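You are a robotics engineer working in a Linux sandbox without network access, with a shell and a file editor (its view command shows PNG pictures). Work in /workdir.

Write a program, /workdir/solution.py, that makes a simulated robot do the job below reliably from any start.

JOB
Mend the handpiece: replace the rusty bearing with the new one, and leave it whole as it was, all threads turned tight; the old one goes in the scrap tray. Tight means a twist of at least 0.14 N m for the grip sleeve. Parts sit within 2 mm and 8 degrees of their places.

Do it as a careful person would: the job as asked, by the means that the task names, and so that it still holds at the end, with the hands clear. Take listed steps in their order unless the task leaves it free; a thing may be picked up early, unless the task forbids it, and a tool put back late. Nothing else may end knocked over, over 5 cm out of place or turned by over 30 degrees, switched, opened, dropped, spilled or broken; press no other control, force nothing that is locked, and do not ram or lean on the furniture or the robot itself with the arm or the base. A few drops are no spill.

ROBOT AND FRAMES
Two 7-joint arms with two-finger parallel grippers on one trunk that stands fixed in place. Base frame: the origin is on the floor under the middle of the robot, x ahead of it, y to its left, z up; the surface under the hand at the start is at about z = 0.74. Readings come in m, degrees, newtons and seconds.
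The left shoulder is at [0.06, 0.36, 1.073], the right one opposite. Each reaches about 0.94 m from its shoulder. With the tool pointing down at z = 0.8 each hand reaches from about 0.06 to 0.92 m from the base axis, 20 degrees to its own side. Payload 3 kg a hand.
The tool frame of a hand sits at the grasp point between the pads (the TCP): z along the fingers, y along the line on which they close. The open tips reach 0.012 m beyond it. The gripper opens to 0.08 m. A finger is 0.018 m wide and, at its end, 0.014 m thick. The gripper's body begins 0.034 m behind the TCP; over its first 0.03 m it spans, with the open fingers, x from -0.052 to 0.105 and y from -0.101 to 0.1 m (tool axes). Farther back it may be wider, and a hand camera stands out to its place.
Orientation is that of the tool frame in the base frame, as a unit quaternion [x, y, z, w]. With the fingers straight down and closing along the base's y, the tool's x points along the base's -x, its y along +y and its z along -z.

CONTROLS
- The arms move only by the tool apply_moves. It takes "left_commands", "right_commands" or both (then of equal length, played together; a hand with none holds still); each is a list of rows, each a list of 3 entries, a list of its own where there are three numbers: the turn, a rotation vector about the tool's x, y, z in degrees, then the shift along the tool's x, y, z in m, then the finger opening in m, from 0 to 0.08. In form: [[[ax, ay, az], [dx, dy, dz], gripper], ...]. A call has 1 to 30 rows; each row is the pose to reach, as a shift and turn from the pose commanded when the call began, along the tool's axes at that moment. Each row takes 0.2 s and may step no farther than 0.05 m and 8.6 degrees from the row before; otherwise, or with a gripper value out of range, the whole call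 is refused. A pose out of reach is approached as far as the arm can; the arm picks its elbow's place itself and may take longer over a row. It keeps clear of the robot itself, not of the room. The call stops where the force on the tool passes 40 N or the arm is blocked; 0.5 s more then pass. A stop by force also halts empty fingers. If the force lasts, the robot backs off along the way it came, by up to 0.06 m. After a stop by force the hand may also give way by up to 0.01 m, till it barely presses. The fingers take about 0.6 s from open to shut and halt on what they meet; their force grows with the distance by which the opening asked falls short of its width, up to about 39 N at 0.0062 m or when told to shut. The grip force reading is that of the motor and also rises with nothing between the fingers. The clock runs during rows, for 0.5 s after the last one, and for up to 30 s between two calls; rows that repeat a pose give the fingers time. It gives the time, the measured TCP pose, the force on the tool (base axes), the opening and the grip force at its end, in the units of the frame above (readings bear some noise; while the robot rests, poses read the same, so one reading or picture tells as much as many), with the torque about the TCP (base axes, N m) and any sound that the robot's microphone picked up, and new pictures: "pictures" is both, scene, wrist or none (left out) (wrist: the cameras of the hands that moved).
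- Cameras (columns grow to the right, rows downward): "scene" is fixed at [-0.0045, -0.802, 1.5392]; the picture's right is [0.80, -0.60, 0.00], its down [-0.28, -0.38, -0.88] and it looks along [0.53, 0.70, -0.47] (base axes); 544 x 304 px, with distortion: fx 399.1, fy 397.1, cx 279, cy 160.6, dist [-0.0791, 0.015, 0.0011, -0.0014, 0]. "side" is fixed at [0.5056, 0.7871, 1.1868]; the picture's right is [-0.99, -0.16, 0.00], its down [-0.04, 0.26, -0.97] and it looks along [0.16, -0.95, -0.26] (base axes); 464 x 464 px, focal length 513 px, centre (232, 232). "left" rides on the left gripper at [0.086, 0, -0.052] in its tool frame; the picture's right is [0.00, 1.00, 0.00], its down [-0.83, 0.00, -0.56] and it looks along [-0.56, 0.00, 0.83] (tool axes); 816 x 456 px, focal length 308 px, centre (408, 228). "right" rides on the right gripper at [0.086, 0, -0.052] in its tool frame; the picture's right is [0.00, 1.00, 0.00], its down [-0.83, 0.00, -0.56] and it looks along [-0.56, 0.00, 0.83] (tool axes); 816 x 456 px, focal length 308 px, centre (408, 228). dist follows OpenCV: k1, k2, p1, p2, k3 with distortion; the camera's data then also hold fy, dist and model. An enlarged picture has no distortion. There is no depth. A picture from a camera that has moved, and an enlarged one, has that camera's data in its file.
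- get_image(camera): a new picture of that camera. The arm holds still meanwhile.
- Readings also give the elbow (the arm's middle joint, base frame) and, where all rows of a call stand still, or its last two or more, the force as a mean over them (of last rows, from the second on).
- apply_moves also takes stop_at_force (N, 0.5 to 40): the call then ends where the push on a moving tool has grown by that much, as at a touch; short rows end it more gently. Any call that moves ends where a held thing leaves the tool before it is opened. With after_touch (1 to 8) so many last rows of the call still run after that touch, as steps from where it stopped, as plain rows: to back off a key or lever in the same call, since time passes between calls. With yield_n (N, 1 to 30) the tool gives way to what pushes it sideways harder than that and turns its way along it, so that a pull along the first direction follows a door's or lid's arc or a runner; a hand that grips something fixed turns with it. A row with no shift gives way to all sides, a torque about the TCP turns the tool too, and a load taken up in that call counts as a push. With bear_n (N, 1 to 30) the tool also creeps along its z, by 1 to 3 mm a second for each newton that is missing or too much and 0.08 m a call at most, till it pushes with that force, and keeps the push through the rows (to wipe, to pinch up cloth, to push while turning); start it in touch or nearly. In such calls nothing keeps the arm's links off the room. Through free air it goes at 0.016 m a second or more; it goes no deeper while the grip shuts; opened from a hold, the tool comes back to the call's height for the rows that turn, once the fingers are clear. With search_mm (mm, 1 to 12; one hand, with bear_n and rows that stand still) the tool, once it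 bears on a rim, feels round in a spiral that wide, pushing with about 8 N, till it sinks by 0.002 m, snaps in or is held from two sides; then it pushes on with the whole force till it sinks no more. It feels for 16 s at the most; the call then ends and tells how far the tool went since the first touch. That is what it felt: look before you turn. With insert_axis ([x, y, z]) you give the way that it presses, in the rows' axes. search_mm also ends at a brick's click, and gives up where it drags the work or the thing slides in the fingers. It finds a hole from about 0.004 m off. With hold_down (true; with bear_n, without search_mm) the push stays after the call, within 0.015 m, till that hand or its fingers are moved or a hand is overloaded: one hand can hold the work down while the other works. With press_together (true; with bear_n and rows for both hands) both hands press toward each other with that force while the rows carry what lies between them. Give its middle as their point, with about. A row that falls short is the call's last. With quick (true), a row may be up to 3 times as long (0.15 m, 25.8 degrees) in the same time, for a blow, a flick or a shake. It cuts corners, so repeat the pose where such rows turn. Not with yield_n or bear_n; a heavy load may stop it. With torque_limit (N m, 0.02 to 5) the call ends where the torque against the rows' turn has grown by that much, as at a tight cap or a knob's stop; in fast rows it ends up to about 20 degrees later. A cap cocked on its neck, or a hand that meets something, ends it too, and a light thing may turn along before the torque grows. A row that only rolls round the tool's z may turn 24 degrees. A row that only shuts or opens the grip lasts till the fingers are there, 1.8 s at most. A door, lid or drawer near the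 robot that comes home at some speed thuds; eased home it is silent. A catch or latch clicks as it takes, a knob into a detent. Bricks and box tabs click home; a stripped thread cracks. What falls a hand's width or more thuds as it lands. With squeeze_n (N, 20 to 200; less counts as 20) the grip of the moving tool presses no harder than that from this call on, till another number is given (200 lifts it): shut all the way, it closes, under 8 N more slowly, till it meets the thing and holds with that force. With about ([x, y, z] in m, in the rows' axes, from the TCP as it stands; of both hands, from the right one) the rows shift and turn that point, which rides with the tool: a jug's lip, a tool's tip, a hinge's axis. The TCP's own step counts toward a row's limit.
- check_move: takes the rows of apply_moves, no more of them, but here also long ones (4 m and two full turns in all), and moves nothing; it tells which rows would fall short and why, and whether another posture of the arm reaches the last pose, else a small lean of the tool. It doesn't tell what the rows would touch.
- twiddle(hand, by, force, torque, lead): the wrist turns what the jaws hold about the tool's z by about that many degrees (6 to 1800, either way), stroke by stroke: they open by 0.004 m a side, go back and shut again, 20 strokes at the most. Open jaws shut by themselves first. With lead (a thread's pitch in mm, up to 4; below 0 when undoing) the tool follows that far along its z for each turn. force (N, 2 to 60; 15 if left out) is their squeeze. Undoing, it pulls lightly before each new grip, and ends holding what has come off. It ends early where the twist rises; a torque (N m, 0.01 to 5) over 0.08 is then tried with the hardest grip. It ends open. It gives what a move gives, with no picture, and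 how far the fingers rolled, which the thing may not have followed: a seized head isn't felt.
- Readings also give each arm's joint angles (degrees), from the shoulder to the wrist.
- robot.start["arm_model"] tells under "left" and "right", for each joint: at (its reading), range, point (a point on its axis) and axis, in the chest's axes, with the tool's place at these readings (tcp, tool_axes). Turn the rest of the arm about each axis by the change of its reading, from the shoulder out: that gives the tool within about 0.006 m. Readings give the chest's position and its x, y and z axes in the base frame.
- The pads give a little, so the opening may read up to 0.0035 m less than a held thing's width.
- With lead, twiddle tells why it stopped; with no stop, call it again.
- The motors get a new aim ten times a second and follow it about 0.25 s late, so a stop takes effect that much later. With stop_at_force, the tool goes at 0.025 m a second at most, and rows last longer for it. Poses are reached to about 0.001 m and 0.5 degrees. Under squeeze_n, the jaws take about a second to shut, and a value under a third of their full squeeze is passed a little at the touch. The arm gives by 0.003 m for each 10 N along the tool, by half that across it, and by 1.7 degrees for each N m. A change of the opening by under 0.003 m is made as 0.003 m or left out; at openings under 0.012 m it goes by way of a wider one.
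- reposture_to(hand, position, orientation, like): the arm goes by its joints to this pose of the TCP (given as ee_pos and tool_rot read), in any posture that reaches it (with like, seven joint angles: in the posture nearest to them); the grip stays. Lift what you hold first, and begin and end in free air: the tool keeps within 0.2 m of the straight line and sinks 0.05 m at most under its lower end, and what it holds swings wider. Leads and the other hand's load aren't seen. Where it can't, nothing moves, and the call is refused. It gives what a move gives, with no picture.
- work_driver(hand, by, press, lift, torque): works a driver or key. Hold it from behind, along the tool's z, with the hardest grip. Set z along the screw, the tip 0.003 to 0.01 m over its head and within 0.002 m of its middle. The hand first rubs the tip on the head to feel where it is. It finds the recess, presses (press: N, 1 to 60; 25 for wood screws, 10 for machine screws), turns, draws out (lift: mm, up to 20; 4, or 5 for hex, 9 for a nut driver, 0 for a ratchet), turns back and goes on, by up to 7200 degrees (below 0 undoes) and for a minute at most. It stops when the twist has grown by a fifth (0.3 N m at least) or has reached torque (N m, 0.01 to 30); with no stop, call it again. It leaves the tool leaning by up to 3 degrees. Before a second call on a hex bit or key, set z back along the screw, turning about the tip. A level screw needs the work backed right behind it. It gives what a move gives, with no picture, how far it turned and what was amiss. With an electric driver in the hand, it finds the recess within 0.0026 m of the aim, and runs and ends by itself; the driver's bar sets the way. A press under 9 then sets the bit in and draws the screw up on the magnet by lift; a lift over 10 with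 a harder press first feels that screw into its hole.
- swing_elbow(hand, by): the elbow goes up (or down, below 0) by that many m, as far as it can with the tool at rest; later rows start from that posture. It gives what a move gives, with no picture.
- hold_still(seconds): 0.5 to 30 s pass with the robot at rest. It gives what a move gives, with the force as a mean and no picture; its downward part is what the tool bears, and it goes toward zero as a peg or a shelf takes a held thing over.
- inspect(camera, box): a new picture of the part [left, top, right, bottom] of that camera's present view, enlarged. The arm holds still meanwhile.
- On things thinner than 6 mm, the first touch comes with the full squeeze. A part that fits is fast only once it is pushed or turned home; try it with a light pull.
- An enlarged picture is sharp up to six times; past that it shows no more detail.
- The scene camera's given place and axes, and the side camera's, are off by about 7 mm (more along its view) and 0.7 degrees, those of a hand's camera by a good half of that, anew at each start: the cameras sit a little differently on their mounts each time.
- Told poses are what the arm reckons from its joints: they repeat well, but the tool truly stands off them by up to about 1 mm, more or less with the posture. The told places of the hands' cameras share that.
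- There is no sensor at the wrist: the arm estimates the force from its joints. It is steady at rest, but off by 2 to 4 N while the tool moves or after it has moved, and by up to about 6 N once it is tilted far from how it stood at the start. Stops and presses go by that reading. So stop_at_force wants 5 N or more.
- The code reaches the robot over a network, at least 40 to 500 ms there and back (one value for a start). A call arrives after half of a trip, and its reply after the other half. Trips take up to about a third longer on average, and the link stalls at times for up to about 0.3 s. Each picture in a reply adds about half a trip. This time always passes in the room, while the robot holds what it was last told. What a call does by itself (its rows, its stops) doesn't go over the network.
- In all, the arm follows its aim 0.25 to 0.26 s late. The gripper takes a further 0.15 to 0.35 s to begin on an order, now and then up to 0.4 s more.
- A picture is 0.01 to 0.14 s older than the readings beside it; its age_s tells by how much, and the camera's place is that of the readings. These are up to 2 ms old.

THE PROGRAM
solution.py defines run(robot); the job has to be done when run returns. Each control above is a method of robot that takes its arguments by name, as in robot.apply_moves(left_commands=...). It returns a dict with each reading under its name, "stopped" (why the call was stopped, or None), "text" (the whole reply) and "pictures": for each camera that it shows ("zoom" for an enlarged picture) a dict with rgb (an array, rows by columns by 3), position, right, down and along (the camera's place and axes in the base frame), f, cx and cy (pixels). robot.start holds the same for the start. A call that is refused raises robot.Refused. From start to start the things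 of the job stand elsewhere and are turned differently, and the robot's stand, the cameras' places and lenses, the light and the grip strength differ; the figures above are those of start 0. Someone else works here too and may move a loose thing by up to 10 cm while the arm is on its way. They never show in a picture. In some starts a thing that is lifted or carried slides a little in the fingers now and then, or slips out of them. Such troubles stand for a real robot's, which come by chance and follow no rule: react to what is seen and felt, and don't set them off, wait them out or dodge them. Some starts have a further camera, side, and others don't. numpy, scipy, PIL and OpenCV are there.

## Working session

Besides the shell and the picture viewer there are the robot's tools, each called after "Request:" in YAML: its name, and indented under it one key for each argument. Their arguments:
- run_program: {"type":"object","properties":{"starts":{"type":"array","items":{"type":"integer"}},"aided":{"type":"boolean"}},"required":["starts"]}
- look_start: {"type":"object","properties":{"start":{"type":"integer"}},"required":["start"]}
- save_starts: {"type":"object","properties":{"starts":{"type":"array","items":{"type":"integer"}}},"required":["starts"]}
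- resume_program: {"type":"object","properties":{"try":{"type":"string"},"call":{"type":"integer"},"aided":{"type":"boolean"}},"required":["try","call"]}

Start 0 reads:
time_s: 0.0
left_ee_pos: [0.5174, 0.2413, 1.1432]
left_tool_rot: [0.0, 1.0, -0.001, 0.0]
left_wrist_force: [0.0, 0.0, 0.0]
left_wrist_torque: [0.0, 0.0, 0.0]
left_width: 0.08
left_grasp_force: 0.1
left_joint angles: [8.8, -15.6, 5.2, 124.9, 1.5, 70.7, 13.3]
left_elbow: [0.0531, 0.3542, 1.399]
right_ee_pos: [0.6516, -0.2207, 1.1597]
right_tool_rot: [0.0, 1.0, 0.0, 0.0]
right_wrist_force: [0.0, 0.0, 0.0]
right_wrist_torque: [0.0, 0.0, 0.0]
right_width: 0.08
right_grasp_force: 0.2
right_joint angles: [8.5, 8.3, 5.1, 94.9, -0.7, 76.8, 13.8]
right_elbow: [0.1839, -0.3339, 1.3741]
chest position: [-0.0001, -0.0, 1.0729]
chest axes: [[1.0, -0.0002, 0.0], [0.0002, 1.0, 0.0], [0.0, 0.0, 1.0]]
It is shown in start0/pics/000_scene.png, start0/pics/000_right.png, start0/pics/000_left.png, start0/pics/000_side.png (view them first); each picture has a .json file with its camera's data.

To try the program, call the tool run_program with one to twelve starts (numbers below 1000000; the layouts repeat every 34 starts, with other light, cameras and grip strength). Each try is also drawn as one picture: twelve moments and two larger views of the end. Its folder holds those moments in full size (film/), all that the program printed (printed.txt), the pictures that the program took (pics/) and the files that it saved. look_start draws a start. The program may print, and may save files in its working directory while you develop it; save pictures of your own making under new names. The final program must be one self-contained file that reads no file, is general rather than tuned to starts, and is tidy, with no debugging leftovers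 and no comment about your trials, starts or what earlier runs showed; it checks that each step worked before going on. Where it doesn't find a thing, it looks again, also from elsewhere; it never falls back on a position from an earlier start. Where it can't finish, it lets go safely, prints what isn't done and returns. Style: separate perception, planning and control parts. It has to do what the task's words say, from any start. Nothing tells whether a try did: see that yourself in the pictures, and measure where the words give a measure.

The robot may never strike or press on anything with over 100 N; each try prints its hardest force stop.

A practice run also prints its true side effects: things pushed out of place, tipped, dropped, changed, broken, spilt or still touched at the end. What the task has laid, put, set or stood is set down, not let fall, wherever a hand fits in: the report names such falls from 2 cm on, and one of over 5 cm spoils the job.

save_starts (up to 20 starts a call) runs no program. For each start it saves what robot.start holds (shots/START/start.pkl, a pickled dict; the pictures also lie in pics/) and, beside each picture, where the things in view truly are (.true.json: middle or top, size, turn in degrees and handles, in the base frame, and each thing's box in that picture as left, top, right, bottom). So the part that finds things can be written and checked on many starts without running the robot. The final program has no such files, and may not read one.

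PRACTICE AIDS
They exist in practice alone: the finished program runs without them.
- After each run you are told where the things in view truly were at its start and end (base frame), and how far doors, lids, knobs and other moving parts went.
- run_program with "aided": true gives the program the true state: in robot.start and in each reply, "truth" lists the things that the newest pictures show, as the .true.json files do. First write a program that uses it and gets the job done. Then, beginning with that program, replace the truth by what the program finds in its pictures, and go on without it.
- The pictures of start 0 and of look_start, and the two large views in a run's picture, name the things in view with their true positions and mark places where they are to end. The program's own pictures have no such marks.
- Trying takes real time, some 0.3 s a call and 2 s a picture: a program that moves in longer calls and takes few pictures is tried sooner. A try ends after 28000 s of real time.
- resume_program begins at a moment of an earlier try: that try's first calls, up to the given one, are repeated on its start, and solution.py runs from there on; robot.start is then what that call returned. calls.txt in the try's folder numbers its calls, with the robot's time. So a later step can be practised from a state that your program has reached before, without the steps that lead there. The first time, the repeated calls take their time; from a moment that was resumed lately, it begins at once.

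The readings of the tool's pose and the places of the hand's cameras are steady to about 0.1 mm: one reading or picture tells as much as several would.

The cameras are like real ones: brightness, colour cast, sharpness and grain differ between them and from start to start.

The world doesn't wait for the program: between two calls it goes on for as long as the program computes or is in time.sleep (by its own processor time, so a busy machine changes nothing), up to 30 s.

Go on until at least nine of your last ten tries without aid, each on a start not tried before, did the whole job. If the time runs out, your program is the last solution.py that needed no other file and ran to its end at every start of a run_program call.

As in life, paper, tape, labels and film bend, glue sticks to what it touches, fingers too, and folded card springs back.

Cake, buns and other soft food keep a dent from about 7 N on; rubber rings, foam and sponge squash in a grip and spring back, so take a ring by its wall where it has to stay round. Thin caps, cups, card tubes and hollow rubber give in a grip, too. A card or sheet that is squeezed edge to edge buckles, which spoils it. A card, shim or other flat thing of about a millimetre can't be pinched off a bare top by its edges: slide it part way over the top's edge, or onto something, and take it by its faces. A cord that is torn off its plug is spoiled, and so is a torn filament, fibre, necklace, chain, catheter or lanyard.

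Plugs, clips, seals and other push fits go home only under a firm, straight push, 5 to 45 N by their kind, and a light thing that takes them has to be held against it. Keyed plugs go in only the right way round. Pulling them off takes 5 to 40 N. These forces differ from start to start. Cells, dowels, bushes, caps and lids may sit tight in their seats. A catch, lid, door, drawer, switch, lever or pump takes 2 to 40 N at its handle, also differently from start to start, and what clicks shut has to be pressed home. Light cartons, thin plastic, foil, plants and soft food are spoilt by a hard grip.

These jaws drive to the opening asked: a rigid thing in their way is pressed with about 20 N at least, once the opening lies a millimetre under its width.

```bash
cd /workdir; ls -laR . | head -50; cat start0/pics/*.json; nproc; python3 -V
```

```text
.:
total 16
drwxr-xr-x  4 agent agent 4096 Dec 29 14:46 .
drwxr-xr-x 22 root  root  4096 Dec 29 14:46 ..
drwxr-xr-x  2 agent agent 4096 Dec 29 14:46 pics
drwxr-xr-x  3 agent agent 4096 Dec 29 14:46 start0

./pics:
total 8
drwxr-xr-x 2 agent agent 4096 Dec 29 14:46 .
drwxr-xr-x 4 agent agent 4096 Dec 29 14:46 ..

./start0:
total 12
drwxr-xr-x 3 agent agent 4096 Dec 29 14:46 .
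drwxr-xr-x 4 agent agent 4096 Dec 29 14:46 ..
drwxr-xr-x 2 agent agent 4096 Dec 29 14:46 pics

./start0/pics:
total 1504
drwxr-xr-x 2 agent agent   4096 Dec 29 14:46 .
drwxr-xr-x 3 agent agent   4096 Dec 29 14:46 ..
-rw-r--r-- 1 agent agent    195 Jan  1  1970 000_left.json
-rw-r--r-- 1 agent agent 523598 Jan  1  1970 000_left.png
-rw-r--r-- 1 agent agent    197 Jan  1  1970 000_right.json
-rw-r--r-- 1 agent agent 452967 Jan  1  1970 000_right.png
-rw-r--r-- 1 agent agent    277 Jan  1  1970 000_scene.json
-rw-r--r-- 1 agent agent 223427 Jan  1  1970 000_scene.png
-rw-r--r-- 1 agent agent    198 Jan  1  1970 000_side.json
-rw-r--r-- 1 agent agent 309239 Jan  1  1970 000_side.png
{"position": [0.4313, 0.2415, 1.1955], "right": [-0.0006, 1.0, 0.0004], "down": [0.8261, 0.0003, 0.5634], "along": [0.5634, 0.0007, -0.8261], "f": 308.3, "cx": 408.0, "cy": 228.0, "age_s": 0.096}{"position": [0.5658, -0.2208, 1.2122], "right": [-0.0005, 1.0, 0.0016], "down": [0.8263, -0.0005, 0.5633], "along": [0.5633, 0.0016, -0.8263], "f": 308.3, "cx": 408.0, "cy": 228.0, "age_s": 0.089}{"position": [-0.0045, -0.802, 1.5392], "right": [0.7995, -0.6007, 0.0], "down": [-0.2843, -0.3784, -0.8809], "along": [0.5292, 0.7043, -0.4733], "f": 399.1, "cx": 279.0, "cy": 160.6, "fy": 397.1, "dist": [-0.0791, 0.015, 0.0011, -0.0014, 0], "model": "radial", "age_s": 0.081}{"position": [0.5056, 0.7871, 1.1868], "right": [-0.9863, -0.1649, 0.0], "down": [-0.043, 0.2574, -0.9654], "along": [0.1592, -0.9521, -0.2609], "f": 513.0, "cx": 232.0, "cy": 232.0, "age_s": 0.089}2
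Python 3.13.15
```

View /workdir/start0/pics/000_scene.png

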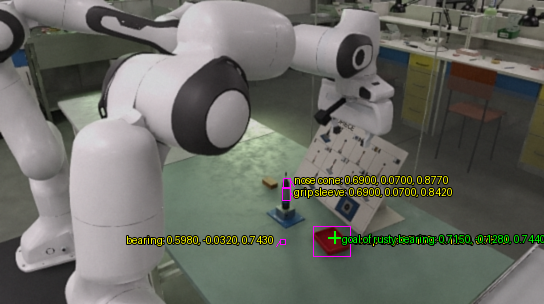

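View /workdir/start0/pics/000_right.png

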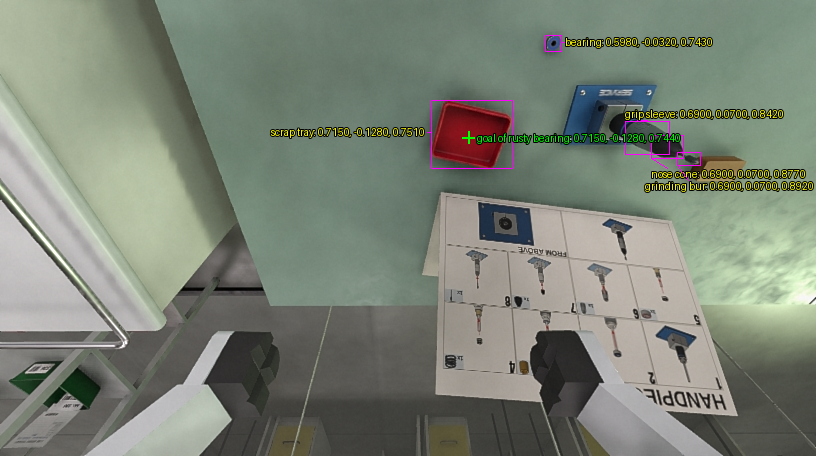

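View /workdir/start0/pics/000_left.png

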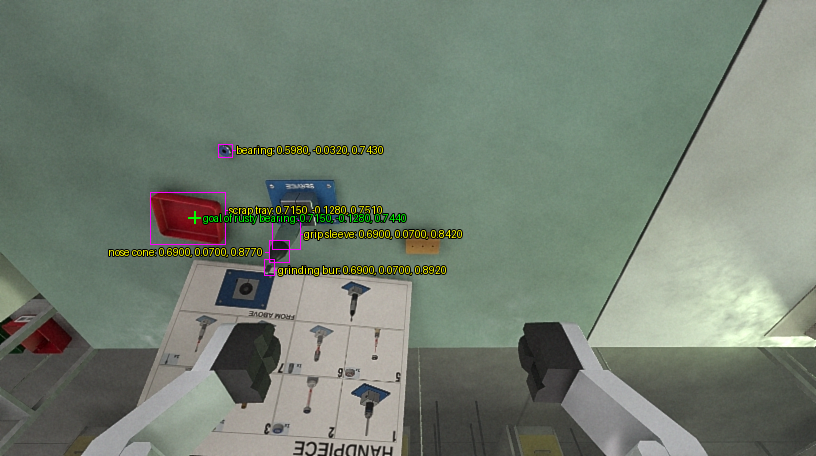

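View /workdir/start0/pics/000_side.png

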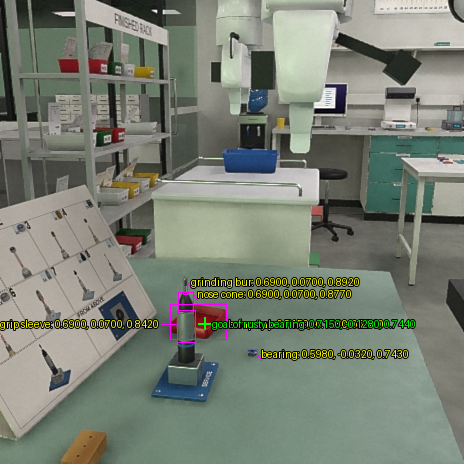

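Request:
save_starts:
  starts: [0,1,2,3,4,5,6,7,8,9,10,11,12,13,14,15,16,17,18,19]

```text
shots/0: start.pkl, pics/000_scene.true.json, pics/000_right.true.json, pics/000_left.true.json, pics/000_side.true.json
shots/1: start.pkl, pics/000_scene.true.json, pics/000_right.true.json, pics/000_left.true.json, pics/000_side.true.json
shots/2: start.pkl, pics/000_scene.true.json, pics/000_right.true.json, pics/000_left.true.json, pics/000_side.true.json
shots/3: start.pkl, pics/000_scene.true.json, pics/000_right.true.json, pics/000_left.true.json, pics/000_side.true.json
shots/4: start.pkl, pics/000_scene.true.json, pics/000_right.true.json, pics/000_left.true.json, pics/000_side.true.json
shots/5: start.pkl, pics/000_scene.true.json, pics/000_right.true.json, pics/000_left.true.json, pics/000_side.true.json
shots/6: start.pkl, pics/000_scene.true.json, pics/000_right.true.json, pics/000_left.true.json, pics/000_side.true.json
shots/7: start.pkl, pics/000_scene.true.json, pics/000_right.true.json, pics/000_left.true.json, pics/000_side.true.json
shots/8: start.pkl, pics/000_scene.true.json, pics/000_right.true.json, pics/000_left.true.json, pics/000_side.true.json
shots/9: start.pkl, pics/000_scene.true.json, pics/000_right.true.json, pics/000_left.true.json, pics/000_side.true.json
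shots/10: start.pkl, pics/000_scene.true.json, pics/000_right.true.json, pics/000_left.true.json, pics/000_side.true.json
shots/11: start.pkl, pics/000_scene.true.json, pics/000_right.true.json, pics/000_left.true.json, pics/000_side.true.json
shots/12: start.pkl, pics/000_scene.true.json, pics/000_right.true.json, pics/000_left.true.json, pics/000_side.true.json
shots/13: start.pkl, pics/000_scene.true.json, pics/000_right.true.json, pics/000_left.true.json, pics/000_side.true.json
shots/14: start.pkl, pics/000_scene.true.json, pics/000_right.true.json, pics/000_left.true.json, pics/000_side.true.json
shots/15: start.pkl, pics/000_scene.true.json, pics/000_right.true.json, pics/000_left.true.json, pics/000_side.true.json
shots/16: start.pkl, pics/000_scene.true.json, pics/000_right.true.json, pics/000_left.true.json, pics/000_side.true.json
shots/17: start.pkl, pics/000_scene.true.json, pics/000_right.true.json, pics/000_left.true.json, pics/000_side.true.json
shots/18: start.pkl, pics/000_scene.true.json, pics/000_right.true.json, pics/000_left.true.json, pics/000_side.true.json
shots/19: start.pkl, pics/000_scene.true.json, pics/000_right.true.json, pics/000_left.true.json, pics/000_side.true.json
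```

```bash
cd /workdir; ls -R shots | head -40; cat shots/0/pics/*right*.true.json; pip list 2>/dev/null; free -g
```

```text
shots:
0
1
10
11
12
13
14
15
16
17
18
19
2
3
4
5
6
7
8
9

shots/0:
pics
start.pkl

shots/0/pics:
000_left.json
000_left.png
000_left.true.json
000_right.json
000_right.png
000_right.true.json
000_scene.json
000_scene.png
000_scene.true.json
000_side.json
000_side.png
000_side.true.json

{"time_s": 0.0, "things": [{"name": "bearing", "centre": [0.598, -0.032, 0.743], "size": [0.017, 0.017, 0.007], "yaw": -76.0, "tilt": 0, "foot_top_z": [0.74, 0.747], "box": [545, 35, 561, 51]}, {"name": "grip sleeve", "centre": [0.69, 0.07, 0.842], "size": [0.027, 0.027, 0.054], "yaw": -90.0, "tilt": 0, "foot_top_z": [0.815, 0.869], "box": [625, 121, 669, 154]}, {"name": "nose cone", "centre": [0.69, 0.07, 0.877], "size": [0.023, 0.023, 0.027], "yaw": -90.0, "tilt": 0, "foot_top_z": [0.863, 0.89], "box": [651, 135, 683, 158]}, {"name": "grinding bur", "centre": [0.69, 0.07, 0.892], "size": [0.006, 0.006, 0.048], "yaw": -90.0, "tilt": 0, "foot_top_z": [0.868, 0.917], "box": [677, 152, 700, 165]}, {"name": "scrap tray", "top": [0.715, -0.128, 0.744], "size": [0.09, 0.07], "yaw": 78.0}, {"name": "scrap tray", "centre": [0.715, -0.128, 0.751], "size": [0.1, 0.08, 0.022], "yaw": 78.0, "tilt": 0, "foot_top_z": [0.74, 0.762], "box": [431, 100, 512, 168]}]}               total        used        free      shared  buff/cache   available
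Mem:               3           0           3           0           0           3
Swap:              0           0           0
```

Request:
save_starts:
  starts: [20,21,22,23,24,25,26,27,28,29,30,31,32,33]

```text
shots/20: start.pkl, pics/000_scene.true.json, pics/000_right.true.json, pics/000_left.true.json, pics/000_side.true.json
shots/21: start.pkl, pics/000_scene.true.json, pics/000_right.true.json, pics/000_left.true.json, pics/000_side.true.json
shots/22: start.pkl, pics/000_scene.true.json, pics/000_right.true.json, pics/000_left.true.json, pics/000_side.true.json
shots/23: start.pkl, pics/000_scene.true.json, pics/000_right.true.json, pics/000_left.true.json, pics/000_side.true.json
shots/24: start.pkl, pics/000_scene.true.json, pics/000_right.true.json, pics/000_left.true.json, pics/000_side.true.json
shots/25: start.pkl, pics/000_scene.true.json, pics/000_right.true.json, pics/000_left.true.json, pics/000_side.true.json
shots/26: start.pkl, pics/000_scene.true.json, pics/000_right.true.json, pics/000_left.true.json, pics/000_side.true.json
shots/27: start.pkl, pics/000_scene.true.json, pics/000_right.true.json, pics/000_left.true.json, pics/000_side.true.json
shots/28: start.pkl, pics/000_scene.true.json, pics/000_right.true.json, pics/000_left.true.json, pics/000_side.true.json
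shots/29: start.pkl, pics/000_scene.true.json, pics/000_right.true.json, pics/000_left.true.json, pics/000_side.true.json
shots/30: start.pkl, pics/000_scene.true.json, pics/000_right.true.json, pics/000_left.true.json, pics/000_side.true.json
shots/31: start.pkl, pics/000_scene.true.json, pics/000_right.true.json, pics/000_left.true.json, pics/000_side.true.json
shots/32: start.pkl, pics/000_scene.true.json, pics/000_right.true.json, pics/000_left.true.json, pics/000_side.true.json
shots/33: start.pkl, pics/000_scene.true.json, pics/000_right.true.json, pics/000_left.true.json, pics/000_side.true.json
```

```bash
cd /workdir; cat > /tmp/ls.py <<'E'
import json,glob,pickle,numpy as np
for s in range(34):
    th={}
    for f in glob.glob(f'shots/{s}/pics/*.true.json'):
        for t in json.load(open(f))['things']:
            if 'centre' in t: th[t['name']]=t
    d=pickle.load(open(f'shots/{s}/start.pkl','rb'))
    print(s,list(d['pictures']),d['left_ee_pos'],d['right_ee_pos'],d['chest position'])
    for n,t in sorted(th.items()): print('    ',n,t['centre'],t['size'],t['yaw'],t['foot_top_z'])
d=pickle.load(open(f'shots/0/start.pkl','rb'))
for k,v in d.items():
    if k!='pictures': print(k,v)
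E
python3 /tmp/ls.py
```

```text
0 ['scene', 'right', 'left', 'side'] [0.5174, 0.2413, 1.1432] [0.6516, -0.2207, 1.1597] [-0.0001, -0.0, 1.0729]
     bearing [0.598, -0.032, 0.743] [0.017, 0.017, 0.007] -76.0 [0.74, 0.747]
     grinding bur [0.69, 0.07, 0.892] [0.006, 0.006, 0.048] -90.0 [0.868, 0.917]
     grip sleeve [0.69, 0.07, 0.842] [0.027, 0.027, 0.054] -90.0 [0.815, 0.869]
     nose cone [0.69, 0.07, 0.877] [0.023, 0.023, 0.027] -90.0 [0.863, 0.89]
     scrap tray [0.715, -0.128, 0.751] [0.1, 0.08, 0.022] 78.0 [0.74, 0.762]
1 ['scene', 'right', 'left', 'side'] [0.5981, 0.1678, 1.1663] [0.5765, -0.3252, 1.1805] [-0.0001, -0.0, 1.073]
     bearing [0.572, -0.107, 0.743] [0.017, 0.017, 0.007] 26.0 [0.74, 0.747]
     bur block [0.58, -0.27, 0.75] [0.06, 0.034, 0.02] 90.0 [0.74, 0.76]
     grinding bur [0.66, -0.07, 0.892] [0.006, 0.006, 0.048] 90.0 [0.868, 0.917]
     grip sleeve [0.66, -0.07, 0.842] [0.027, 0.027, 0.054] 90.0 [0.815, 0.869]
     nose cone [0.66, -0.07, 0.877] [0.023, 0.023, 0.027] 90.0 [0.863, 0.89]
     scrap tray [0.667, 0.11, 0.751] [0.1, 0.08, 0.022] -142.0 [0.74, 0.762]
2 ['scene', 'right', 'left', 'side'] [0.5992, 0.3167, 1.1317] [0.5915, -0.1301, 1.1866] [0.0, 0.0, 1.0729]
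     bearing [0.689, -0.001, 0.743] [0.017, 0.017, 0.007] -58.0 [0.74, 0.747]
     bur block [0.82, 0.32, 0.75] [0.06, 0.034, 0.02] -90.0 [0.74, 0.76]
     grinding bur [0.74, 0.12, 0.892] [0.006, 0.006, 0.048] -90.0 [0.868, 0.917]
     grip sleeve [0.74, 0.12, 0.842] [0.027, 0.027, 0.054] -90.0 [0.815, 0.869]
     nose cone [0.74, 0.12, 0.877] [0.023, 0.023, 0.027] -90.0 [0.863, 0.89]
3 ['scene', 'right', 'left', 'side'] [0.4573, 0.3031, 1.139] [0.5727, -0.1139, 1.112] [-0.0001, -0.0, 1.073]
     bearing [0.596, 0.231, 0.743] [0.017, 0.017, 0.007] -161.0 [0.74, 0.747]
     grinding bur [0.74, 0.17, 0.892] [0.006, 0.006, 0.048] -90.0 [0.868, 0.917]
     grip sleeve [0.74, 0.17, 0.842] [0.027, 0.027, 0.054] -90.0 [0.815, 0.869]
     nose cone [0.74, 0.17, 0.877] [0.023, 0.023, 0.027] -90.0 [0.863, 0.89]
     scrap tray [0.75, -0.08, 0.751] [0.1, 0.08, 0.022] -90.0 [0.74, 0.762]
4 ['scene', 'right', 'left', 'side'] [0.5605, 0.2486, 1.1563] [0.5408, -0.1637, 1.198] [-0.0002, 0.0001, 1.0731]
     bearing [0.803, -0.056, 0.743] [0.017, 0.017, 0.007] -110.0 [0.74, 0.747]
     grinding bur [0.79, 0.07, 0.892] [0.006, 0.006, 0.048] -90.0 [0.868, 0.917]
     grip sleeve [0.79, 0.07, 0.842] [0.027, 0.027, 0.054] -90.0 [0.815, 0.869]
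     nose cone [0.79, 0.07, 0.877] [0.023, 0.023, 0.027] -90.0 [0.863, 0.89]
5 ['scene', 'right', 'left', 'side'] [0.4632, 0.2897, 1.1049] [0.6384, -0.1507, 1.1017] [0.0001, -0.0001, 1.073]
     bearing [0.785, 0.2, 0.743] [0.017, 0.017, 0.007] -59.0 [0.74, 0.747]
     grinding bur [0.79, 0.12, 0.892] [0.006, 0.006, 0.048] -90.0 [0.868, 0.917]
     grip sleeve [0.79, 0.12, 0.842] [0.027, 0.027, 0.054] -90.0 [0.815, 0.869]
     nose cone [0.79, 0.12, 0.877] [0.023, 0.023, 0.027] -90.0 [0.863, 0.89]
     scrap tray [0.826, -0.022, 0.751] [0.1, 0.08, 0.022] -111.0 [0.74, 0.762]
6 ['scene', 'right', 'left', 'side'] [0.5218, 0.2445, 1.1967] [0.5183, -0.1765, 1.1717] [0.0001, 0.0001, 1.0728]
     bearing [0.67, -0.036, 0.743] [0.017, 0.017, 0.007] 83.0 [0.74, 0.747]
     grinding bur [0.69, 0.07, 0.892] [0.006, 0.006, 0.048] -90.0 [0.868, 0.917]
     grip sleeve [0.69, 0.07, 0.842] [0.027, 0.027, 0.054] -90.0 [0.815, 0.869]
     nose cone [0.69, 0.07, 0.877] [0.023, 0.023, 0.027] -90.0 [0.863, 0.89]
7 ['scene', 'right', 'left', 'side'] [0.4673, 0.3272, 1.2009] [0.6231, -0.1413, 1.1638] [0.0001, 0.0001, 1.0729]
     bearing [0.781, 0.009, 0.743] [0.017, 0.017, 0.007] 73.0 [0.74, 0.747]
     grinding bur [0.69, 0.17, 0.892] [0.006, 0.006, 0.048] -90.0 [0.868, 0.917]
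     grip sleeve [0.69, 0.17, 0.842] [0.027, 0.027, 0.054] -90.0 [0.815, 0.869]
     nose cone [0.69, 0.17, 0.877] [0.023, 0.023, 0.027] -90.0 [0.863, 0.89]
     scrap tray [0.653, -0.048, 0.751] [0.1, 0.08, 0.022] 164.0 [0.74, 0.762]
8 ['scene', 'right', 'left', 'side'] [0.5248, 0.4071, 1.1233] [0.5955, -0.0964, 1.1518] [0.0001, -0.0001, 1.073]
     bearing [0.88, 0.079, 0.743] [0.017, 0.017, 0.007] -103.0 [0.74, 0.747]
     grinding bur [0.79, 0.17, 0.892] [0.006, 0.006, 0.048] -90.0 [0.868, 0.917]
     grip sleeve [0.79, 0.17, 0.842] [0.027, 0.027, 0.054] -90.0 [0.815, 0.869]
     nose cone [0.79, 0.17, 0.877] [0.023, 0.023, 0.027] -90.0 [0.863, 0.89]
     scrap tray [0.651, 0.085, 0.751] [0.1, 0.08, 0.022] -74.0 [0.74, 0.762]
9 ['scene', 'right', 'left', 'side'] [0.5593, 0.2489, 1.1748] [0.4744, -0.2105, 1.1924] [-0.0, 0.0, 1.0729]
     bearing [0.629, 0.035, 0.743] [0.017, 0.017, 0.007] -139.0 [0.74, 0.747]
     grinding bur [0.74, 0.07, 0.892] [0.006, 0.006, 0.048] -90.0 [0.868, 0.917]
     grip sleeve [0.74, 0.07, 0.842] [0.027, 0.027, 0.054] -90.0 [0.815, 0.869]
     nose cone [0.74, 0.07, 0.877] [0.023, 0.023, 0.027] -90.0 [0.863, 0.89]
10 ['scene', 'right', 'left', 'side'] [0.5158, 0.2037, 1.1478] [0.6016, -0.3011, 1.134] [-0.0001, 0.0001, 1.0728]
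     bearing [0.743, -0.027, 0.743] [0.017, 0.017, 0.007] -113.0 [0.74, 0.747]
     grinding bur [0.74, 0.07, 0.892] [0.006, 0.006, 0.048] -90.0 [0.868, 0.917]
     grip sleeve [0.74, 0.07, 0.842] [0.027, 0.027, 0.054] -90.0 [0.815, 0.869]
     nose cone [0.74, 0.07, 0.877] [0.023, 0.023, 0.027] -90.0 [0.863, 0.89]
11 ['scene', 'right', 'left', 'side'] [0.6297, 0.2199, 1.1655] [0.5656, -0.2589, 1.1305] [0.0, -0.0001, 1.0732]
     bearing [0.651, -0.051, 0.743] [0.017, 0.017, 0.007] 38.0 [0.74, 0.747]
     grinding bur [0.74, 0.07, 0.892] [0.006, 0.006, 0.048] -90.0 [0.868, 0.917]
     grip sleeve [0.74, 0.07, 0.842] [0.027, 0.027, 0.054] -90.0 [0.815, 0.869]
     nose cone [0.74, 0.07, 0.877] [0.023, 0.023, 0.027] -90.0 [0.863, 0.89]
     scrap tray [0.718, -0.133, 0.751] [0.1, 0.08, 0.022] -83.0 [0.74, 0.762]
12 ['scene', 'right', 'left', 'side'] [0.4961, 0.2287, 1.0938] [0.6196, -0.1695, 1.1429] [-0.0001, 0.0001, 1.0728]
     bearing [0.658, 0.113, 0.743] [0.017, 0.017, 0.007] -169.0 [0.74, 0.747]
     grinding bur [0.74, 0.02, 0.892] [0.006, 0.006, 0.048] -90.0 [0.868, 0.917]
     grip sleeve [0.74, 0.02, 0.842] [0.027, 0.027, 0.054] -90.0 [0.815, 0.869]
     nose cone [0.74, 0.02, 0.877] [0.023, 0.023, 0.027] -90.0 [0.863, 0.89]
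     scrap tray [0.63, -0.021, 0.751] [0.1, 0.08, 0.022] 154.0 [0.74, 0.762]
13 ['scene', 'right', 'left', 'side'] [0.521, 0.2772, 1.1603] [0.5433, -0.243, 1.1967] [0.0, 0.0001, 1.0729]
     bearing [0.758, -0.093, 0.743] [0.017, 0.017, 0.007] 128.0 [0.74, 0.747]
     grinding bur [0.74, 0.07, 0.892] [0.006, 0.006, 0.048] -90.0 [0.868, 0.917]
     grip sleeve [0.74, 0.07, 0.842] [0.027, 0.027, 0.054] -90.0 [0.815, 0.869]
     nose cone [0.74, 0.07, 0.877] [0.023, 0.023, 0.027] -90.0 [0.863, 0.89]
14 ['scene', 'right', 'left', 'side'] [0.4699, 0.2274, 1.1731] [0.5181, -0.169, 1.1929] [0.0002, -0.0002, 1.073]
     bearing [0.688, 0.052, 0.743] [0.017, 0.017, 0.007] 152.0 [0.74, 0.747]
     grinding bur [0.74, 0.17, 0.892] [0.006, 0.006, 0.048] -90.0 [0.868, 0.917]
     grip sleeve [0.74, 0.17, 0.842] [0.027, 0.027, 0.054] -90.0 [0.815, 0.869]
     nose cone [0.74, 0.17, 0.877] [0.023, 0.023, 0.027] -90.0 [0.863, 0.89]
15 ['scene', 'right', 'left', 'side'] [0.416, 0.3011, 1.1657] [0.6406, -0.1719, 1.1806] [-0.0, -0.0001, 1.073]
     bearing [0.701, 0.123, 0.743] [0.017, 0.017, 0.007] -135.0 [0.74, 0.747]
     grinding bur [0.79, 0.22, 0.892] [0.006, 0.006, 0.048] -90.0 [0.868, 0.917]
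     grip sleeve [0.79, 0.22, 0.842] [0.027, 0.027, 0.054] -90.0 [0.815, 0.869]
     nose cone [0.79, 0.22, 0.877] [0.023, 0.023, 0.027] -90.0 [0.863, 0.89]
16 ['scene', 'right', 'left', 'side'] [0.5209, 0.282, 1.155] [0.6517, -0.1733, 1.1021] [-0.0, 0.0001, 1.0729]
     bearing [0.802, 0.06, 0.743] [0.017, 0.017, 0.007] 31.0 [0.74, 0.747]
     grinding bur [0.69, 0.07, 0.892] [0.006, 0.006, 0.048] -90.0 [0.868, 0.917]
     grip sleeve [0.69, 0.07, 0.842] [0.027, 0.027, 0.054] -90.0 [0.815, 0.869]
     nose cone [0.69, 0.07, 0.877] [0.023, 0.023, 0.027] -90.0 [0.863, 0.89]
     scrap tray [0.727, -0.107, 0.751] [0.1, 0.08, 0.022] -97.0 [0.74, 0.762]
17 ['scene', 'right', 'left', 'side'] [0.5677, 0.228, 1.1198] [0.4857, -0.2133, 1.1592] [-0.0001, -0.0001, 1.0731]
     bearing [0.682, 0.157, 0.743] [0.017, 0.017, 0.007] -34.0 [0.74, 0.747]
     bur block [0.82, 0.27, 0.75] [0.06, 0.034, 0.02] -90.0 [0.74, 0.76]
     grinding bur [0.74, 0.07, 0.892] [0.006, 0.006, 0.048] -90.0 [0.868, 0.917]
     grip sleeve [0.74, 0.07, 0.842] [0.027, 0.027, 0.054] -90.0 [0.815, 0.869]
     nose cone [0.74, 0.07, 0.877] [0.023, 0.023, 0.027] -90.0 [0.863, 0.89]
18 ['scene', 'right', 'left', 'side'] [0.4822, 0.2569, 1.1761] [0.6117, -0.132, 1.1274] [0.0, 0.0001, 1.0729]
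     bearing [0.664, 0.112, 0.743] [0.017, 0.017, 0.007] 43.0 [0.74, 0.747]
     grinding bur [0.74, 0.12, 0.892] [0.006, 0.006, 0.048] -90.0 [0.868, 0.917]
     grip sleeve [0.74, 0.12, 0.842] [0.027, 0.027, 0.054] -90.0 [0.815, 0.869]
     nose cone [0.74, 0.12, 0.877] [0.023, 0.023, 0.027] -90.0 [0.863, 0.89]
     scrap tray [0.67, -0.112, 0.751] [0.1, 0.08, 0.022] -85.0 [0.74, 0.762]
19 ['scene', 'right', 'left', 'side'] [0.526, 0.4375, 1.1328] [0.6088, -0.155, 1.1863] [0.0001, 0.0001, 1.073]
     bearing [0.632, 0.098, 0.743] [0.017, 0.017, 0.007] -62.0 [0.74, 0.747]
     grinding bur [0.74, 0.22, 0.892] [0.006, 0.006, 0.048] -90.0 [0.868, 0.917]
     grip sleeve [0.74, 0.22, 0.842] [0.027, 0.027, 0.054] -90.0 [0.815, 0.869]
     nose cone [0.74, 0.22, 0.877] [0.023, 0.023, 0.027] -90.0 [0.863, 0.89]
20 ['scene', 'right', 'left', 'side'] [0.4746, 0.2276, 1.1878] [0.5418, -0.2067, 1.1148] [-0.0001, -0.0, 1.073]
     bearing [0.724, 0.17, 0.743] [0.017, 0.017, 0.007] 3.0 [0.74, 0.747]
     grinding bur [0.69, 0.07, 0.892] [0.006, 0.006, 0.048] -90.0 [0.868, 0.917]
     grip sleeve [0.69, 0.07, 0.842] [0.027, 0.027, 0.054] -90.0 [0.815, 0.869]
     nose cone [0.69, 0.07, 0.877] [0.023, 0.023, 0.027] -90.0 [0.863, 0.89]
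     scrap tray [0.58, -0.105, 0.751] [0.1, 0.08, 0.022] 5.0 [0.74, 0.762]
21 ['scene', 'right', 'left', 'side'] [0.5163, 0.3614, 1.1527] [0.5587, -0.1729, 1.125] [-0.0, 0.0001, 1.073]
     bearing [0.666, 0.227, 0.743] [0.017, 0.017, 0.007] 50.0 [0.74, 0.747]
     grinding bur [0.79, 0.17, 0.892] [0.006, 0.006, 0.048] -90.0 [0.868, 0.917]
     grip sleeve [0.79, 0.17, 0.842] [0.027, 0.027, 0.054] -90.0 [0.815, 0.869]
     nose cone [0.79, 0.17, 0.877] [0.023, 0.023, 0.027] -90.0 [0.863, 0.89]
     scrap tray [0.764, -0.057, 0.751] [0.1, 0.08, 0.022] -152.0 [0.74, 0.762]
22 ['scene', 'right', 'left', 'side'] [0.4615, 0.2802, 1.1561] [0.5693, -0.0907, 1.1681] [0.0001, 0.0001, 1.073]
     bearing [0.833, 0.068, 0.743] [0.017, 0.017, 0.007] -171.0 [0.74, 0.747]
     grinding bur [0.79, 0.17, 0.892] [0.006, 0.006, 0.048] -90.0 [0.868, 0.917]
     grip sleeve [0.79, 0.17, 0.842] [0.027, 0.027, 0.054] -90.0 [0.815, 0.869]
     nose cone [0.79, 0.17, 0.877] [0.023, 0.023, 0.027] -90.0 [0.863, 0.89]
23 ['scene', 'right', 'left', 'side'] [0.5189, 0.2407, 1.1142] [0.47, -0.2083, 1.1449] [-0.0001, 0.0, 1.073]
     bearing [0.752, -0.093, 0.743] [0.017, 0.017, 0.007] 11.0 [0.74, 0.747]
     bur block [0.77, 0.27, 0.75] [0.06, 0.034, 0.02] -90.0 [0.74, 0.76]
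     grinding bur [0.69, 0.07, 0.892] [0.006, 0.006, 0.048] -90.0 [0.868, 0.917]
     grip sleeve [0.69, 0.07, 0.842] [0.027, 0.027, 0.054] -90.0 [0.815, 0.869]
     nose cone [0.69, 0.07, 0.877] [0.023, 0.023, 0.027] -90.0 [0.863, 0.89]
24 ['scene', 'right', 'left', 'side'] [0.5758, 0.3073, 1.1386] [0.509, -0.1279, 1.1053] [0.0002, 0.0001, 1.073]
     bearing [0.77, 0.024, 0.743] [0.017, 0.017, 0.007] 67.0 [0.74, 0.747]
     bur block [0.77, 0.32, 0.75] [0.06, 0.034, 0.02] -90.0 [0.74, 0.76]
     grinding bur [0.69, 0.12, 0.892] [0.006, 0.006, 0.048] -90.0 [0.868, 0.917]
     grip sleeve [0.69, 0.12, 0.842] [0.027, 0.027, 0.054] -90.0 [0.815, 0.869]
     nose cone [0.69, 0.12, 0.877] [0.023, 0.023, 0.027] -90.0 [0.863, 0.89]
     scrap tray [0.613, -0.106, 0.751] [0.1, 0.08, 0.022] -164.0 [0.74, 0.762]
25 ['scene', 'right', 'left', 'side'] [0.51, 0.2294, 1.113] [0.6557, -0.243, 1.1166] [0.0, 0.0, 1.0728]
     bearing [0.671, -0.08, 0.743] [0.017, 0.017, 0.007] 6.0 [0.74, 0.747]
     grinding bur [0.74, 0.07, 0.892] [0.006, 0.006, 0.048] -90.0 [0.868, 0.917]
     grip sleeve [0.74, 0.07, 0.842] [0.027, 0.027, 0.054] -90.0 [0.815, 0.869]
     nose cone [0.74, 0.07, 0.877] [0.023, 0.023, 0.027] -90.0 [0.863, 0.89]
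     scrap tray [0.671, -0.161, 0.751] [0.1, 0.08, 0.022] 160.0 [0.74, 0.762]
26 ['scene', 'right', 'left', 'side'] [0.5461, 0.4114, 1.2004] [0.6161, -0.1068, 1.2009] [0.0001, 0.0002, 1.0732]
     bearing [0.83, 0.075, 0.743] [0.017, 0.017, 0.007] -42.0 [0.74, 0.747]
     grinding bur [0.79, 0.17, 0.892] [0.006, 0.006, 0.048] -90.0 [0.868, 0.917]
     grip sleeve [0.79, 0.17, 0.842] [0.027, 0.027, 0.054] -90.0 [0.815, 0.869]
     nose cone [0.79, 0.17, 0.877] [0.023, 0.023, 0.027] -90.0 [0.863, 0.89]
27 ['scene', 'right', 'left', 'side'] [0.44, 0.3724, 1.1529] [0.4046, -0.0663, 1.1243] [-0.0, 0.0001, 1.0729]
     bearing [0.635, 0.261, 0.743] [0.017, 0.017, 0.007] -4.0 [0.74, 0.747]
     grinding bur [0.74, 0.22, 0.892] [0.006, 0.006, 0.048] -90.0 [0.868, 0.917]
     grip sleeve [0.74, 0.22, 0.842] [0.027, 0.027, 0.054] -90.0 [0.815, 0.869]
     nose cone [0.74, 0.22, 0.877] [0.023, 0.023, 0.027] -90.0 [0.863, 0.89]
28 ['scene', 'right', 'left', 'side'] [0.491, 0.1532, 1.1208] [0.5223, -0.219, 1.1732] [-0.0, 0.0001, 1.0729]
     bearing [0.582, -0.002, 0.743] [0.017, 0.017, 0.007] 92.0 [0.74, 0.747]
     bur block [0.58, -0.27, 0.75] [0.06, 0.034, 0.02] 90.0 [0.74, 0.76]
     grinding bur [0.66, -0.07, 0.892] [0.006, 0.006, 0.048] 90.0 [0.868, 0.917]
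     grip sleeve [0.66, -0.07, 0.842] [0.027, 0.027, 0.054] 90.0 [0.815, 0.869]
     leaflet [0.381, 0.015, 0.873] [0.42, 0.193, 0.265] 89.0 [0.74, 1.005]
     nose cone [0.66, -0.07, 0.877] [0.023, 0.023, 0.027] 90.0 [0.863, 0.89]
29 ['scene', 'right', 'left', 'side'] [0.5257, 0.3042, 1.1692] [0.6069, -0.1622, 1.139] [0.0001, -0.0001, 1.073]
     bearing [0.787, 0.228, 0.743] [0.017, 0.017, 0.007] 15.0 [0.74, 0.747]
     grinding bur [0.74, 0.12, 0.892] [0.006, 0.006, 0.048] -90.0 [0.868, 0.917]
     grip sleeve [0.74, 0.12, 0.842] [0.027, 0.027, 0.054] -90.0 [0.815, 0.869]
     nose cone [0.74, 0.12, 0.877] [0.023, 0.023, 0.027] -90.0 [0.863, 0.89]
     scrap tray [0.741, -0.092, 0.751] [0.1, 0.08, 0.022] 175.0 [0.74, 0.762]
30 ['scene', 'right', 'left', 'side'] [0.5084, 0.3727, 1.1609] [0.6568, -0.0806, 1.145] [-0.0, 0.0, 1.073]
     bearing [0.673, 0.102, 0.743] [0.017, 0.017, 0.007] 108.0 [0.74, 0.747]
     grinding bur [0.74, 0.22, 0.892] [0.006, 0.006, 0.048] -90.0 [0.868, 0.917]
     grip sleeve [0.74, 0.22, 0.842] [0.027, 0.027, 0.054] -90.0 [0.815, 0.869]
     nose cone [0.74, 0.22, 0.877] [0.023, 0.023, 0.027] -90.0 [0.863, 0.89]
     scrap tray [0.747, 0.0, 0.751] [0.1, 0.08, 0.022] -171.0 [0.74, 0.762]
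31 ['scene', 'right', 'left', 'side'] [0.5319, 0.3564, 1.1573] [0.6567, -0.1424, 1.1806] [0.0002, -0.0, 1.0731]
     bearing [0.713, -0.004, 0.743] [0.017, 0.017, 0.007] 102.0 [0.74, 0.747]
     grinding bur [0.74, 0.17, 0.892] [0.006, 0.006, 0.048] -90.0 [0.868, 0.917]
     grip sleeve [0.74, 0.17, 0.842] [0.027, 0.027, 0.054] -90.0 [0.815, 0.869]
     nose cone [0.74, 0.17, 0.877] [0.023, 0.023, 0.027] -90.0 [0.863, 0.89]
     scrap tray [0.75, -0.08, 0.751] [0.1, 0.08, 0.022] -90.0 [0.74, 0.762]
32 ['scene', 'right', 'left', 'side'] [0.5045, 0.4484, 1.1986] [0.656, -0.1563, 1.1548] [0.0001, 0.0001, 1.073]
     bearing [0.655, 0.232, 0.743] [0.017, 0.017, 0.007] -110.0 [0.74, 0.747]
     grinding bur [0.74, 0.22, 0.892] [0.006, 0.006, 0.048] -90.0 [0.868, 0.917]
     grip sleeve [0.74, 0.22, 0.842] [0.027, 0.027, 0.054] -90.0 [0.815, 0.869]
     nose cone [0.74, 0.22, 0.877] [0.023, 0.023, 0.027] -90.0 [0.863, 0.89]
     scrap tray [0.688, -0.009, 0.751] [0.1, 0.08, 0.022] 17.0 [0.74, 0.762]
33 ['scene', 'right', 'left', 'side'] [0.5214, 0.457, 1.1988] [0.6478, -0.0874, 1.1707] [-0.0, -0.0, 1.073]
     bearing [0.763, 0.034, 0.743] [0.017, 0.017, 0.007] 45.0 [0.74, 0.747]
     grinding bur [0.74, 0.22, 0.892] [0.006, 0.006, 0.048] -90.0 [0.868, 0.917]
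     grip sleeve [0.74, 0.22, 0.842] [0.027, 0.027, 0.054] -90.0 [0.815, 0.869]
     nose cone [0.74, 0.22, 0.877] [0.023, 0.023, 0.027] -90.0 [0.863, 0.89]
stopped None
text time_s: 0.0
left_ee_pos: [0.5174, 0.2413, 1.1432]
left_tool_rot: [0.0, 1.0, -0.001, 0.0]
left_wrist_force: [0.0, 0.0, 0.0]
left_wrist_torque: [0.0, 0.0, 0.0]
left_width: 0.08
left_grasp_force: 0.1
left_joint angles: [8.8, -15.6, 5.2, 124.9, 1.5, 70.7, 13.3]
left_elbow: [0.0531, 0.3542, 1.399]
right_ee_pos: [0.6516, -0.2207, 1.1597]
right_tool_rot: [0.0, 1.0, 0.0, 0.0]
right_wrist_force: [0.0, 0.0, 0.0]
right_wrist_torque: [0.0, 0.0, 0.0]
right_width: 0.08
right_grasp_force: 0.2
right_joint angles: [8.5, 8.3, 5.1, 94.9, -0.7, 76.8, 13.8]
right_elbow: [0.1839, -0.3339, 1.3741]
chest position: [-0.0001, -0.0, 1.0729]
chest axes: [[1.0, -0.0002, 0.0], [0.0002, 1.0, 0.0], [0.0, 0.0, 1.0]]
time_s 0.0
left_ee_pos [0.5174, 0.2413, 1.1432]
left_tool_rot [0.0, 1.0, -0.001, 0.0]
left_wrist_force [0.0, 0.0, 0.0]
left_wrist_torque [0.0, 0.0, 0.0]
left_width 0.08
left_grasp_force 0.1
left_joint angles [8.8, -15.6, 5.2, 124.9, 1.5, 70.7, 13.3]
left_elbow [0.0531, 0.3542, 1.399]
right_ee_pos [0.6516, -0.2207, 1.1597]
right_tool_rot [0.0, 1.0, 0.0, 0.0]
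right_wrist_force [0.0, 0.0, 0.0]
right_wrist_torque [0.0, 0.0, 0.0]
right_width 0.08
right_grasp_force 0.2
right_joint angles [8.5, 8.3, 5.1, 94.9, -0.7, 76.8, 13.8]
right_elbow [0.1839, -0.3339, 1.3741]
chest position [-0.0001, -0.0, 1.0729]
chest axes [[1.0, -0.0002, 0.0], [0.0002, 1.0, 0.0], [0.0, 0.0, 1.0]]
arm_model {'left': {'at': [8.78, -15.63, 5.19, 124.9, 1.55, 70.68, 13.26], 'range': [[-164.0, 164.0], [-99.0, 99.0], [-164.0, 164.0], [6.0, 174.0], [-164.0, 164.0], [-33.0, 179.0], [-209.0, 119.0]], 'point': [[0.06, 0.36, 0.0], [0.06, 0.36, 0.0], [-0.0241, 0.373, 0.3043], [0.0529, 0.3535, 0.3265], [0.4317, 0.262, 0.2772], [0.4317, 0.262, 0.2772], [0.5173, 0.2416, 0.1702]], 'axis': [[0.0, 0.0, -1.0], [0.1526, 0.9883, 0.0], [0.2662, -0.0411, -0.963], [0.238, 0.971, 0.0243], [-0.9184, 0.2168, 0.331], [0.2294, 0.9733, -0.0012], [0.0004, 0.0011, 1.0]], 'slides': [False, False, False, False, False, False, False], 'tcp': [0.5173, 0.2415, 0.0702], 'tool_axes': [[-1.0, 0.0, 0.0004], [0.0, 1.0, -0.0011], [-0.0004, -0.0011, -1.0]]}, 'right': {'at': [8.53, 8.3, 5.12, 94.89, -0.74, 76.85, 13.77], 'range': [[-164.0, 164.0], [-99.0, 99.0], [-164.0, 164.0], [6.0, 174.0], [-164.0, 164.0], [-33.0, 179.0], [-209.0, 119.0]], 'point': [[0.06, -0.36, 0.0], [0.06, -0.36, 0.0], [0.1051, -0.3532, 0.3127], [0.1844, -0.3339, 0.3008], [0.5661, -0.2415, 0.2937], [0.5661, -0.2415, 0.2937], [0.6515, -0.2205, 0.1867]], 'axis': [[0.0, 0.0, 1.0], [-0.1484, 0.9889, 0.0], [0.1428, 0.0214, 0.9895], [-0.2351, 0.9719, 0.0129], [0.9457, 0.2318, -0.2277], [-0.238, 0.9713, 0.0003], [-0.0003, 0.0002, -1.0]], 'slides': [False, False, False, False, False, False, False], 'tcp': [0.6515, -0.2205, 0.0867], 'tool_axes': [[-1.0, 0.0, 0.0003], [0.0, 1.0, 0.0002], [-0.0003, 0.0002, -1.0]]}}
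```

```bash
cd /workdir; mkdir -p v; cat > /tmp/m.py <<'E'
from PIL import Image, ImageDraw
import sys
for k,rng in enumerate([range(0,12),range(12,24),range(24,34)]):
    W=Image.new('RGB',(4*544,6*304))
    for i,s in enumerate(rng):
        for j,c in enumerate(['left','right']):
            im=Image.open(f'shots/{s}/pics/000_{c}.png').resize((544,304))
            ImageDraw.Draw(im).text((5,5),f'{s} {c}',fill='yellow')
            W.paste(im,(((i%2)*2+j)*544,(i//2)*304))
    W.save(f'v/starts{k}.jpg',quality=88)
E
python3 /tmp/m.py
```

```text
(no output)
```

View /workdir/v/starts0.jpg

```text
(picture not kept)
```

```bash
cd /workdir; cat > solution.py <<'E'
import numpy as np, cv2
from scipy.spatial.transform import Rotation as Rot

def save(name, p):
    cv2.imwrite(name + '.png', p['rgb'][:, :, ::-1])

def run(robot):
    for i,(cam,box) in enumerate([('right',[420,180,760,430]),('right',[430,300,590,400]),('right',[570,300,730,400]),('right',[430,240,590,320]),('right',[560,240,720,330]),('right',[560,190,700,270]),
                                  ('side',[140,265,235,410]),('side',[160,270,210,350]),('side',[235,340,270,370]),('side',[50,420,120,464]),('right',[535,25,571,61])]):
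        r=robot.inspect(camera=cam,box=box)
        p=r['pictures']['zoom']
        print(i,p['rgb'].shape,{k:v for k,v in p.items() if k!='rgb'}, r.get('time_s'))
        save(f'z{i}',p)
    print(r['text'])
    print(dir(robot))
E
```

```text
(no output)
```

Request:
run_program:
  starts: [0]

```text
start 0: the program ran to its end; ended at 3 s after 11 calls; force stops 0; side effects: none; picture: runs/003_start0/film.png
truly, at the start (base frame, m): bearing middle [0.598, -0.032, 0.743], turned -76.0 degrees; grip sleeve middle [0.69, 0.07, 0.842], turned -90.0 degrees; nose cone middle [0.69, 0.07, 0.877], turned -90.0 degrees; grinding bur middle [0.69, 0.07, 0.892], turned -90.0 degrees; scrap tray top [0.715, -0.128, 0.744], turned 78.0 degrees; scrap tray middle [0.715, -0.128, 0.751], turned 78.0 degrees
truly, at the end (base frame, m): bearing middle [0.598, -0.032, 0.743], turned -76.0 degrees; grip sleeve middle [0.69, 0.07, 0.842], turned -90.0 degrees; nose cone middle [0.69, 0.07, 0.877], turned -90.0 degrees; grinding bur middle [0.69, 0.07, 0.892], turned -90.0 degrees; scrap tray top [0.715, -0.128, 0.744], turned 78.0 degrees; scrap tray middle [0.715, -0.128, 0.751], turned 78.0 degrees
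([ 8.263e-01, -3.000e-04,  5.633e-01]), 'along': array([ 0.5633,  0.0018, -0.8263]), 'f': 1572.2, 'cx': -112.2, 'cy': -37.2, 'age_s': 0.095} None
4 (456, 816, 3) {'position': array([ 0.5658, -0.2207,  1.2122]), 'right': array([-7.0e-04,  1.0e+00,  1.6e-03]), 'down': array([ 8.263e-01, -3.000e-04,  5.633e-01]), 'along': array([ 0.5633,  0.0017, -0.8263]), 'f': 1561.9, 'cx': -767.5, 'cy': -60.8, 'age_s': 0.094} None
5 (456, 816, 3) {'position': array([ 0.5658, -0.2207,  1.2122]), 'right': array([-7.0e-04,  1.0e+00,  1.7e-03]), 'down': array([ 8.263e-01, -3.000e-04,  5.633e-01]), 'along': array([ 0.5633,  0.0017, -0.8263]), 'f': 1757.1, 'cx': -857.4, 'cy': 216.6, 'age_s': 0.093} None
6 (464, 464, 3) {'position': array([0.5056, 0.7871, 1.1868]), 'right': array([-0.9863, -0.1649,  0.    ]), 'down': array([-0.043 ,  0.2574, -0.9654]), 'along': array([ 0.1592, -0.9521, -0.2609]), 'f': 1641.6, 'cx': 374.4, 'cy': -105.6, 'age_s': 0.101} None
7 (464, 464, 3) {'position': array([0.5056, 0.7871, 1.1868]), 'right': array([-0.9863, -0.1649,  0.    ]), 'down': array([-0.043 ,  0.2574, -0.9654]), 'along': array([ 0.1592, -0.9521, -0.2609]), 'f': 2975.4, 'cx': 504.6, 'cy': -220.4, 'age_s': 0.077} None
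8 (464, 464, 3) {'position': array([0.5056, 0.7871, 1.1868]), 'right': array([-0.9863, -0.1649,  0.    ]), 'down': array([-0.043 ,  0.2574, -0.9654]), 'along': array([ 0.1592, -0.9521, -0.2609]), 'f': 6801.0, 'cx': -39.8, 'cy': -1398.6, 'age_s': 0.099} None
9 (464, 464, 3) {'position': array([0.5056, 0.7871, 1.1868]), 'right': array([-0.9863, -0.1649,  0.    ]), 'down': array([-0.043 ,  0.2574, -0.9654]), 'along': array([ 0.1592, -0.9521, -0.2609]), 'f': 3400.5, 'cx': 1206.4, 'cy': -1073.8, 'age_s': 0.098} None
10 (456, 816, 3) {'position': array([ 0.5658, -0.2207,  1.2122]), 'right': array([-7.0e-04,  1.0e+00,  1.7e-03]), 'down': array([ 8.263e-01, -3.000e-04,  5.633e-01]), 'along': array([ 0.5633,  0.0017, -0.8263]), 'f': 3904.8, 'cx': -1428.7, 'cy': 2571.3, 'age_s': 0.077} None
12.67 times; it has an f, cx and cy of its own
['Refused', '__class__', '__delattr__', '__dict__', '__dir__', '__doc__', '__eq__', '__firstlineno__', '__format__', '__ge__', '__getattr__', '__getattribute__', '__getstate__', '__gt__', '__hash__', '__init__', '__init_subclass__', '__le__', '__lt__', '__module__', '__ne__', '__new__', '__reduce__', '__reduce_ex__', '__repr__', '__setattr__', '__sizeof__', '__static_attributes__', '__str__', '__subclasshook__', '__weakref__', '_answer', '_n', 'start']
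```

```bash
cd /workdir; ls -R runs | head -60; cd runs/003_start0; cat calls.txt; cat > /workdir/mont.py <<'E'
import sys
from PIL import Image, ImageDraw
# usage: mont.py out cols [rot] files...
out=sys.argv[1]; cols=int(sys.argv[2]); fs=sys.argv[3:]
rot=0; sc=1.0
while fs[0].startswith('-'):
    if fs[0]=='-r': rot=180
    if fs[0].startswith('-s'): sc=float(fs[0][2:])
    fs=fs[1:]
ims=[Image.open(f).convert('RGB').rotate(rot) for f in fs]
ims=[i.resize((int(i.width*sc),int(i.height*sc)),Image.LANCZOS) for i in ims]
w=max(i.width for i in ims); h=max(i.height for i in ims)
W=Image.new('RGB',(w*cols,h*((len(ims)+cols-1)//cols)))
for k,(i,f) in enumerate(zip(ims,fs)):
    ImageDraw.Draw(i).text((4,4),f.split('/')[-1],fill='yellow')
    W.paste(i,((k%cols)*w,(k//cols)*h))
W.save(out,quality=92)
E
find . -name 'z*.png'
```

```text
runs:
003_start0

runs/003_start0:
calls.txt
film
film.png
pics
printed.txt
solution.py
z0.png
z1.png
z10.png
z2.png
z3.png
z4.png
z5.png
z6.png
z7.png
z8.png
z9.png

runs/003_start0/film:
00_0s.png
01_0s.png
02_0s.png
03_0s.png
04_0s.png
05_0s.png
06_3s.png
07_3s.png
08_3s.png
09_3s.png
10_3s.png
11_3s.png

runs/003_start0/pics:
000_left.json
000_left.png
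000_right.json
000_right.png
000_scene.json
000_scene.png
000_side.json
000_side.png
001_zoom.json
001_zoom.png
002_zoom.json
002_zoom.png
003_zoom.json
003_zoom.png
004_zoom.json
004_zoom.png
005_zoom.json
005_zoom.png
006_zoom.json
006_zoom.png
007_zoom.json
007_zoom.png
008_zoom.json
1 0.2 s inspect
2 0.5 s inspect
3 0.8 s inspect
4 1.1 s inspect
5 1.4 s inspect
6 1.7 s inspect
7 2.0 s inspect
8 2.3 s inspect
9 2.6 s inspect
10 2.9 s inspect
11 3.2 s inspect
./z6.png
./z9.png
./z10.png
./z0.png
./z8.png
./z3.png
./z1.png
./z4.png
./z5.png
./z7.png
./z2.png
```

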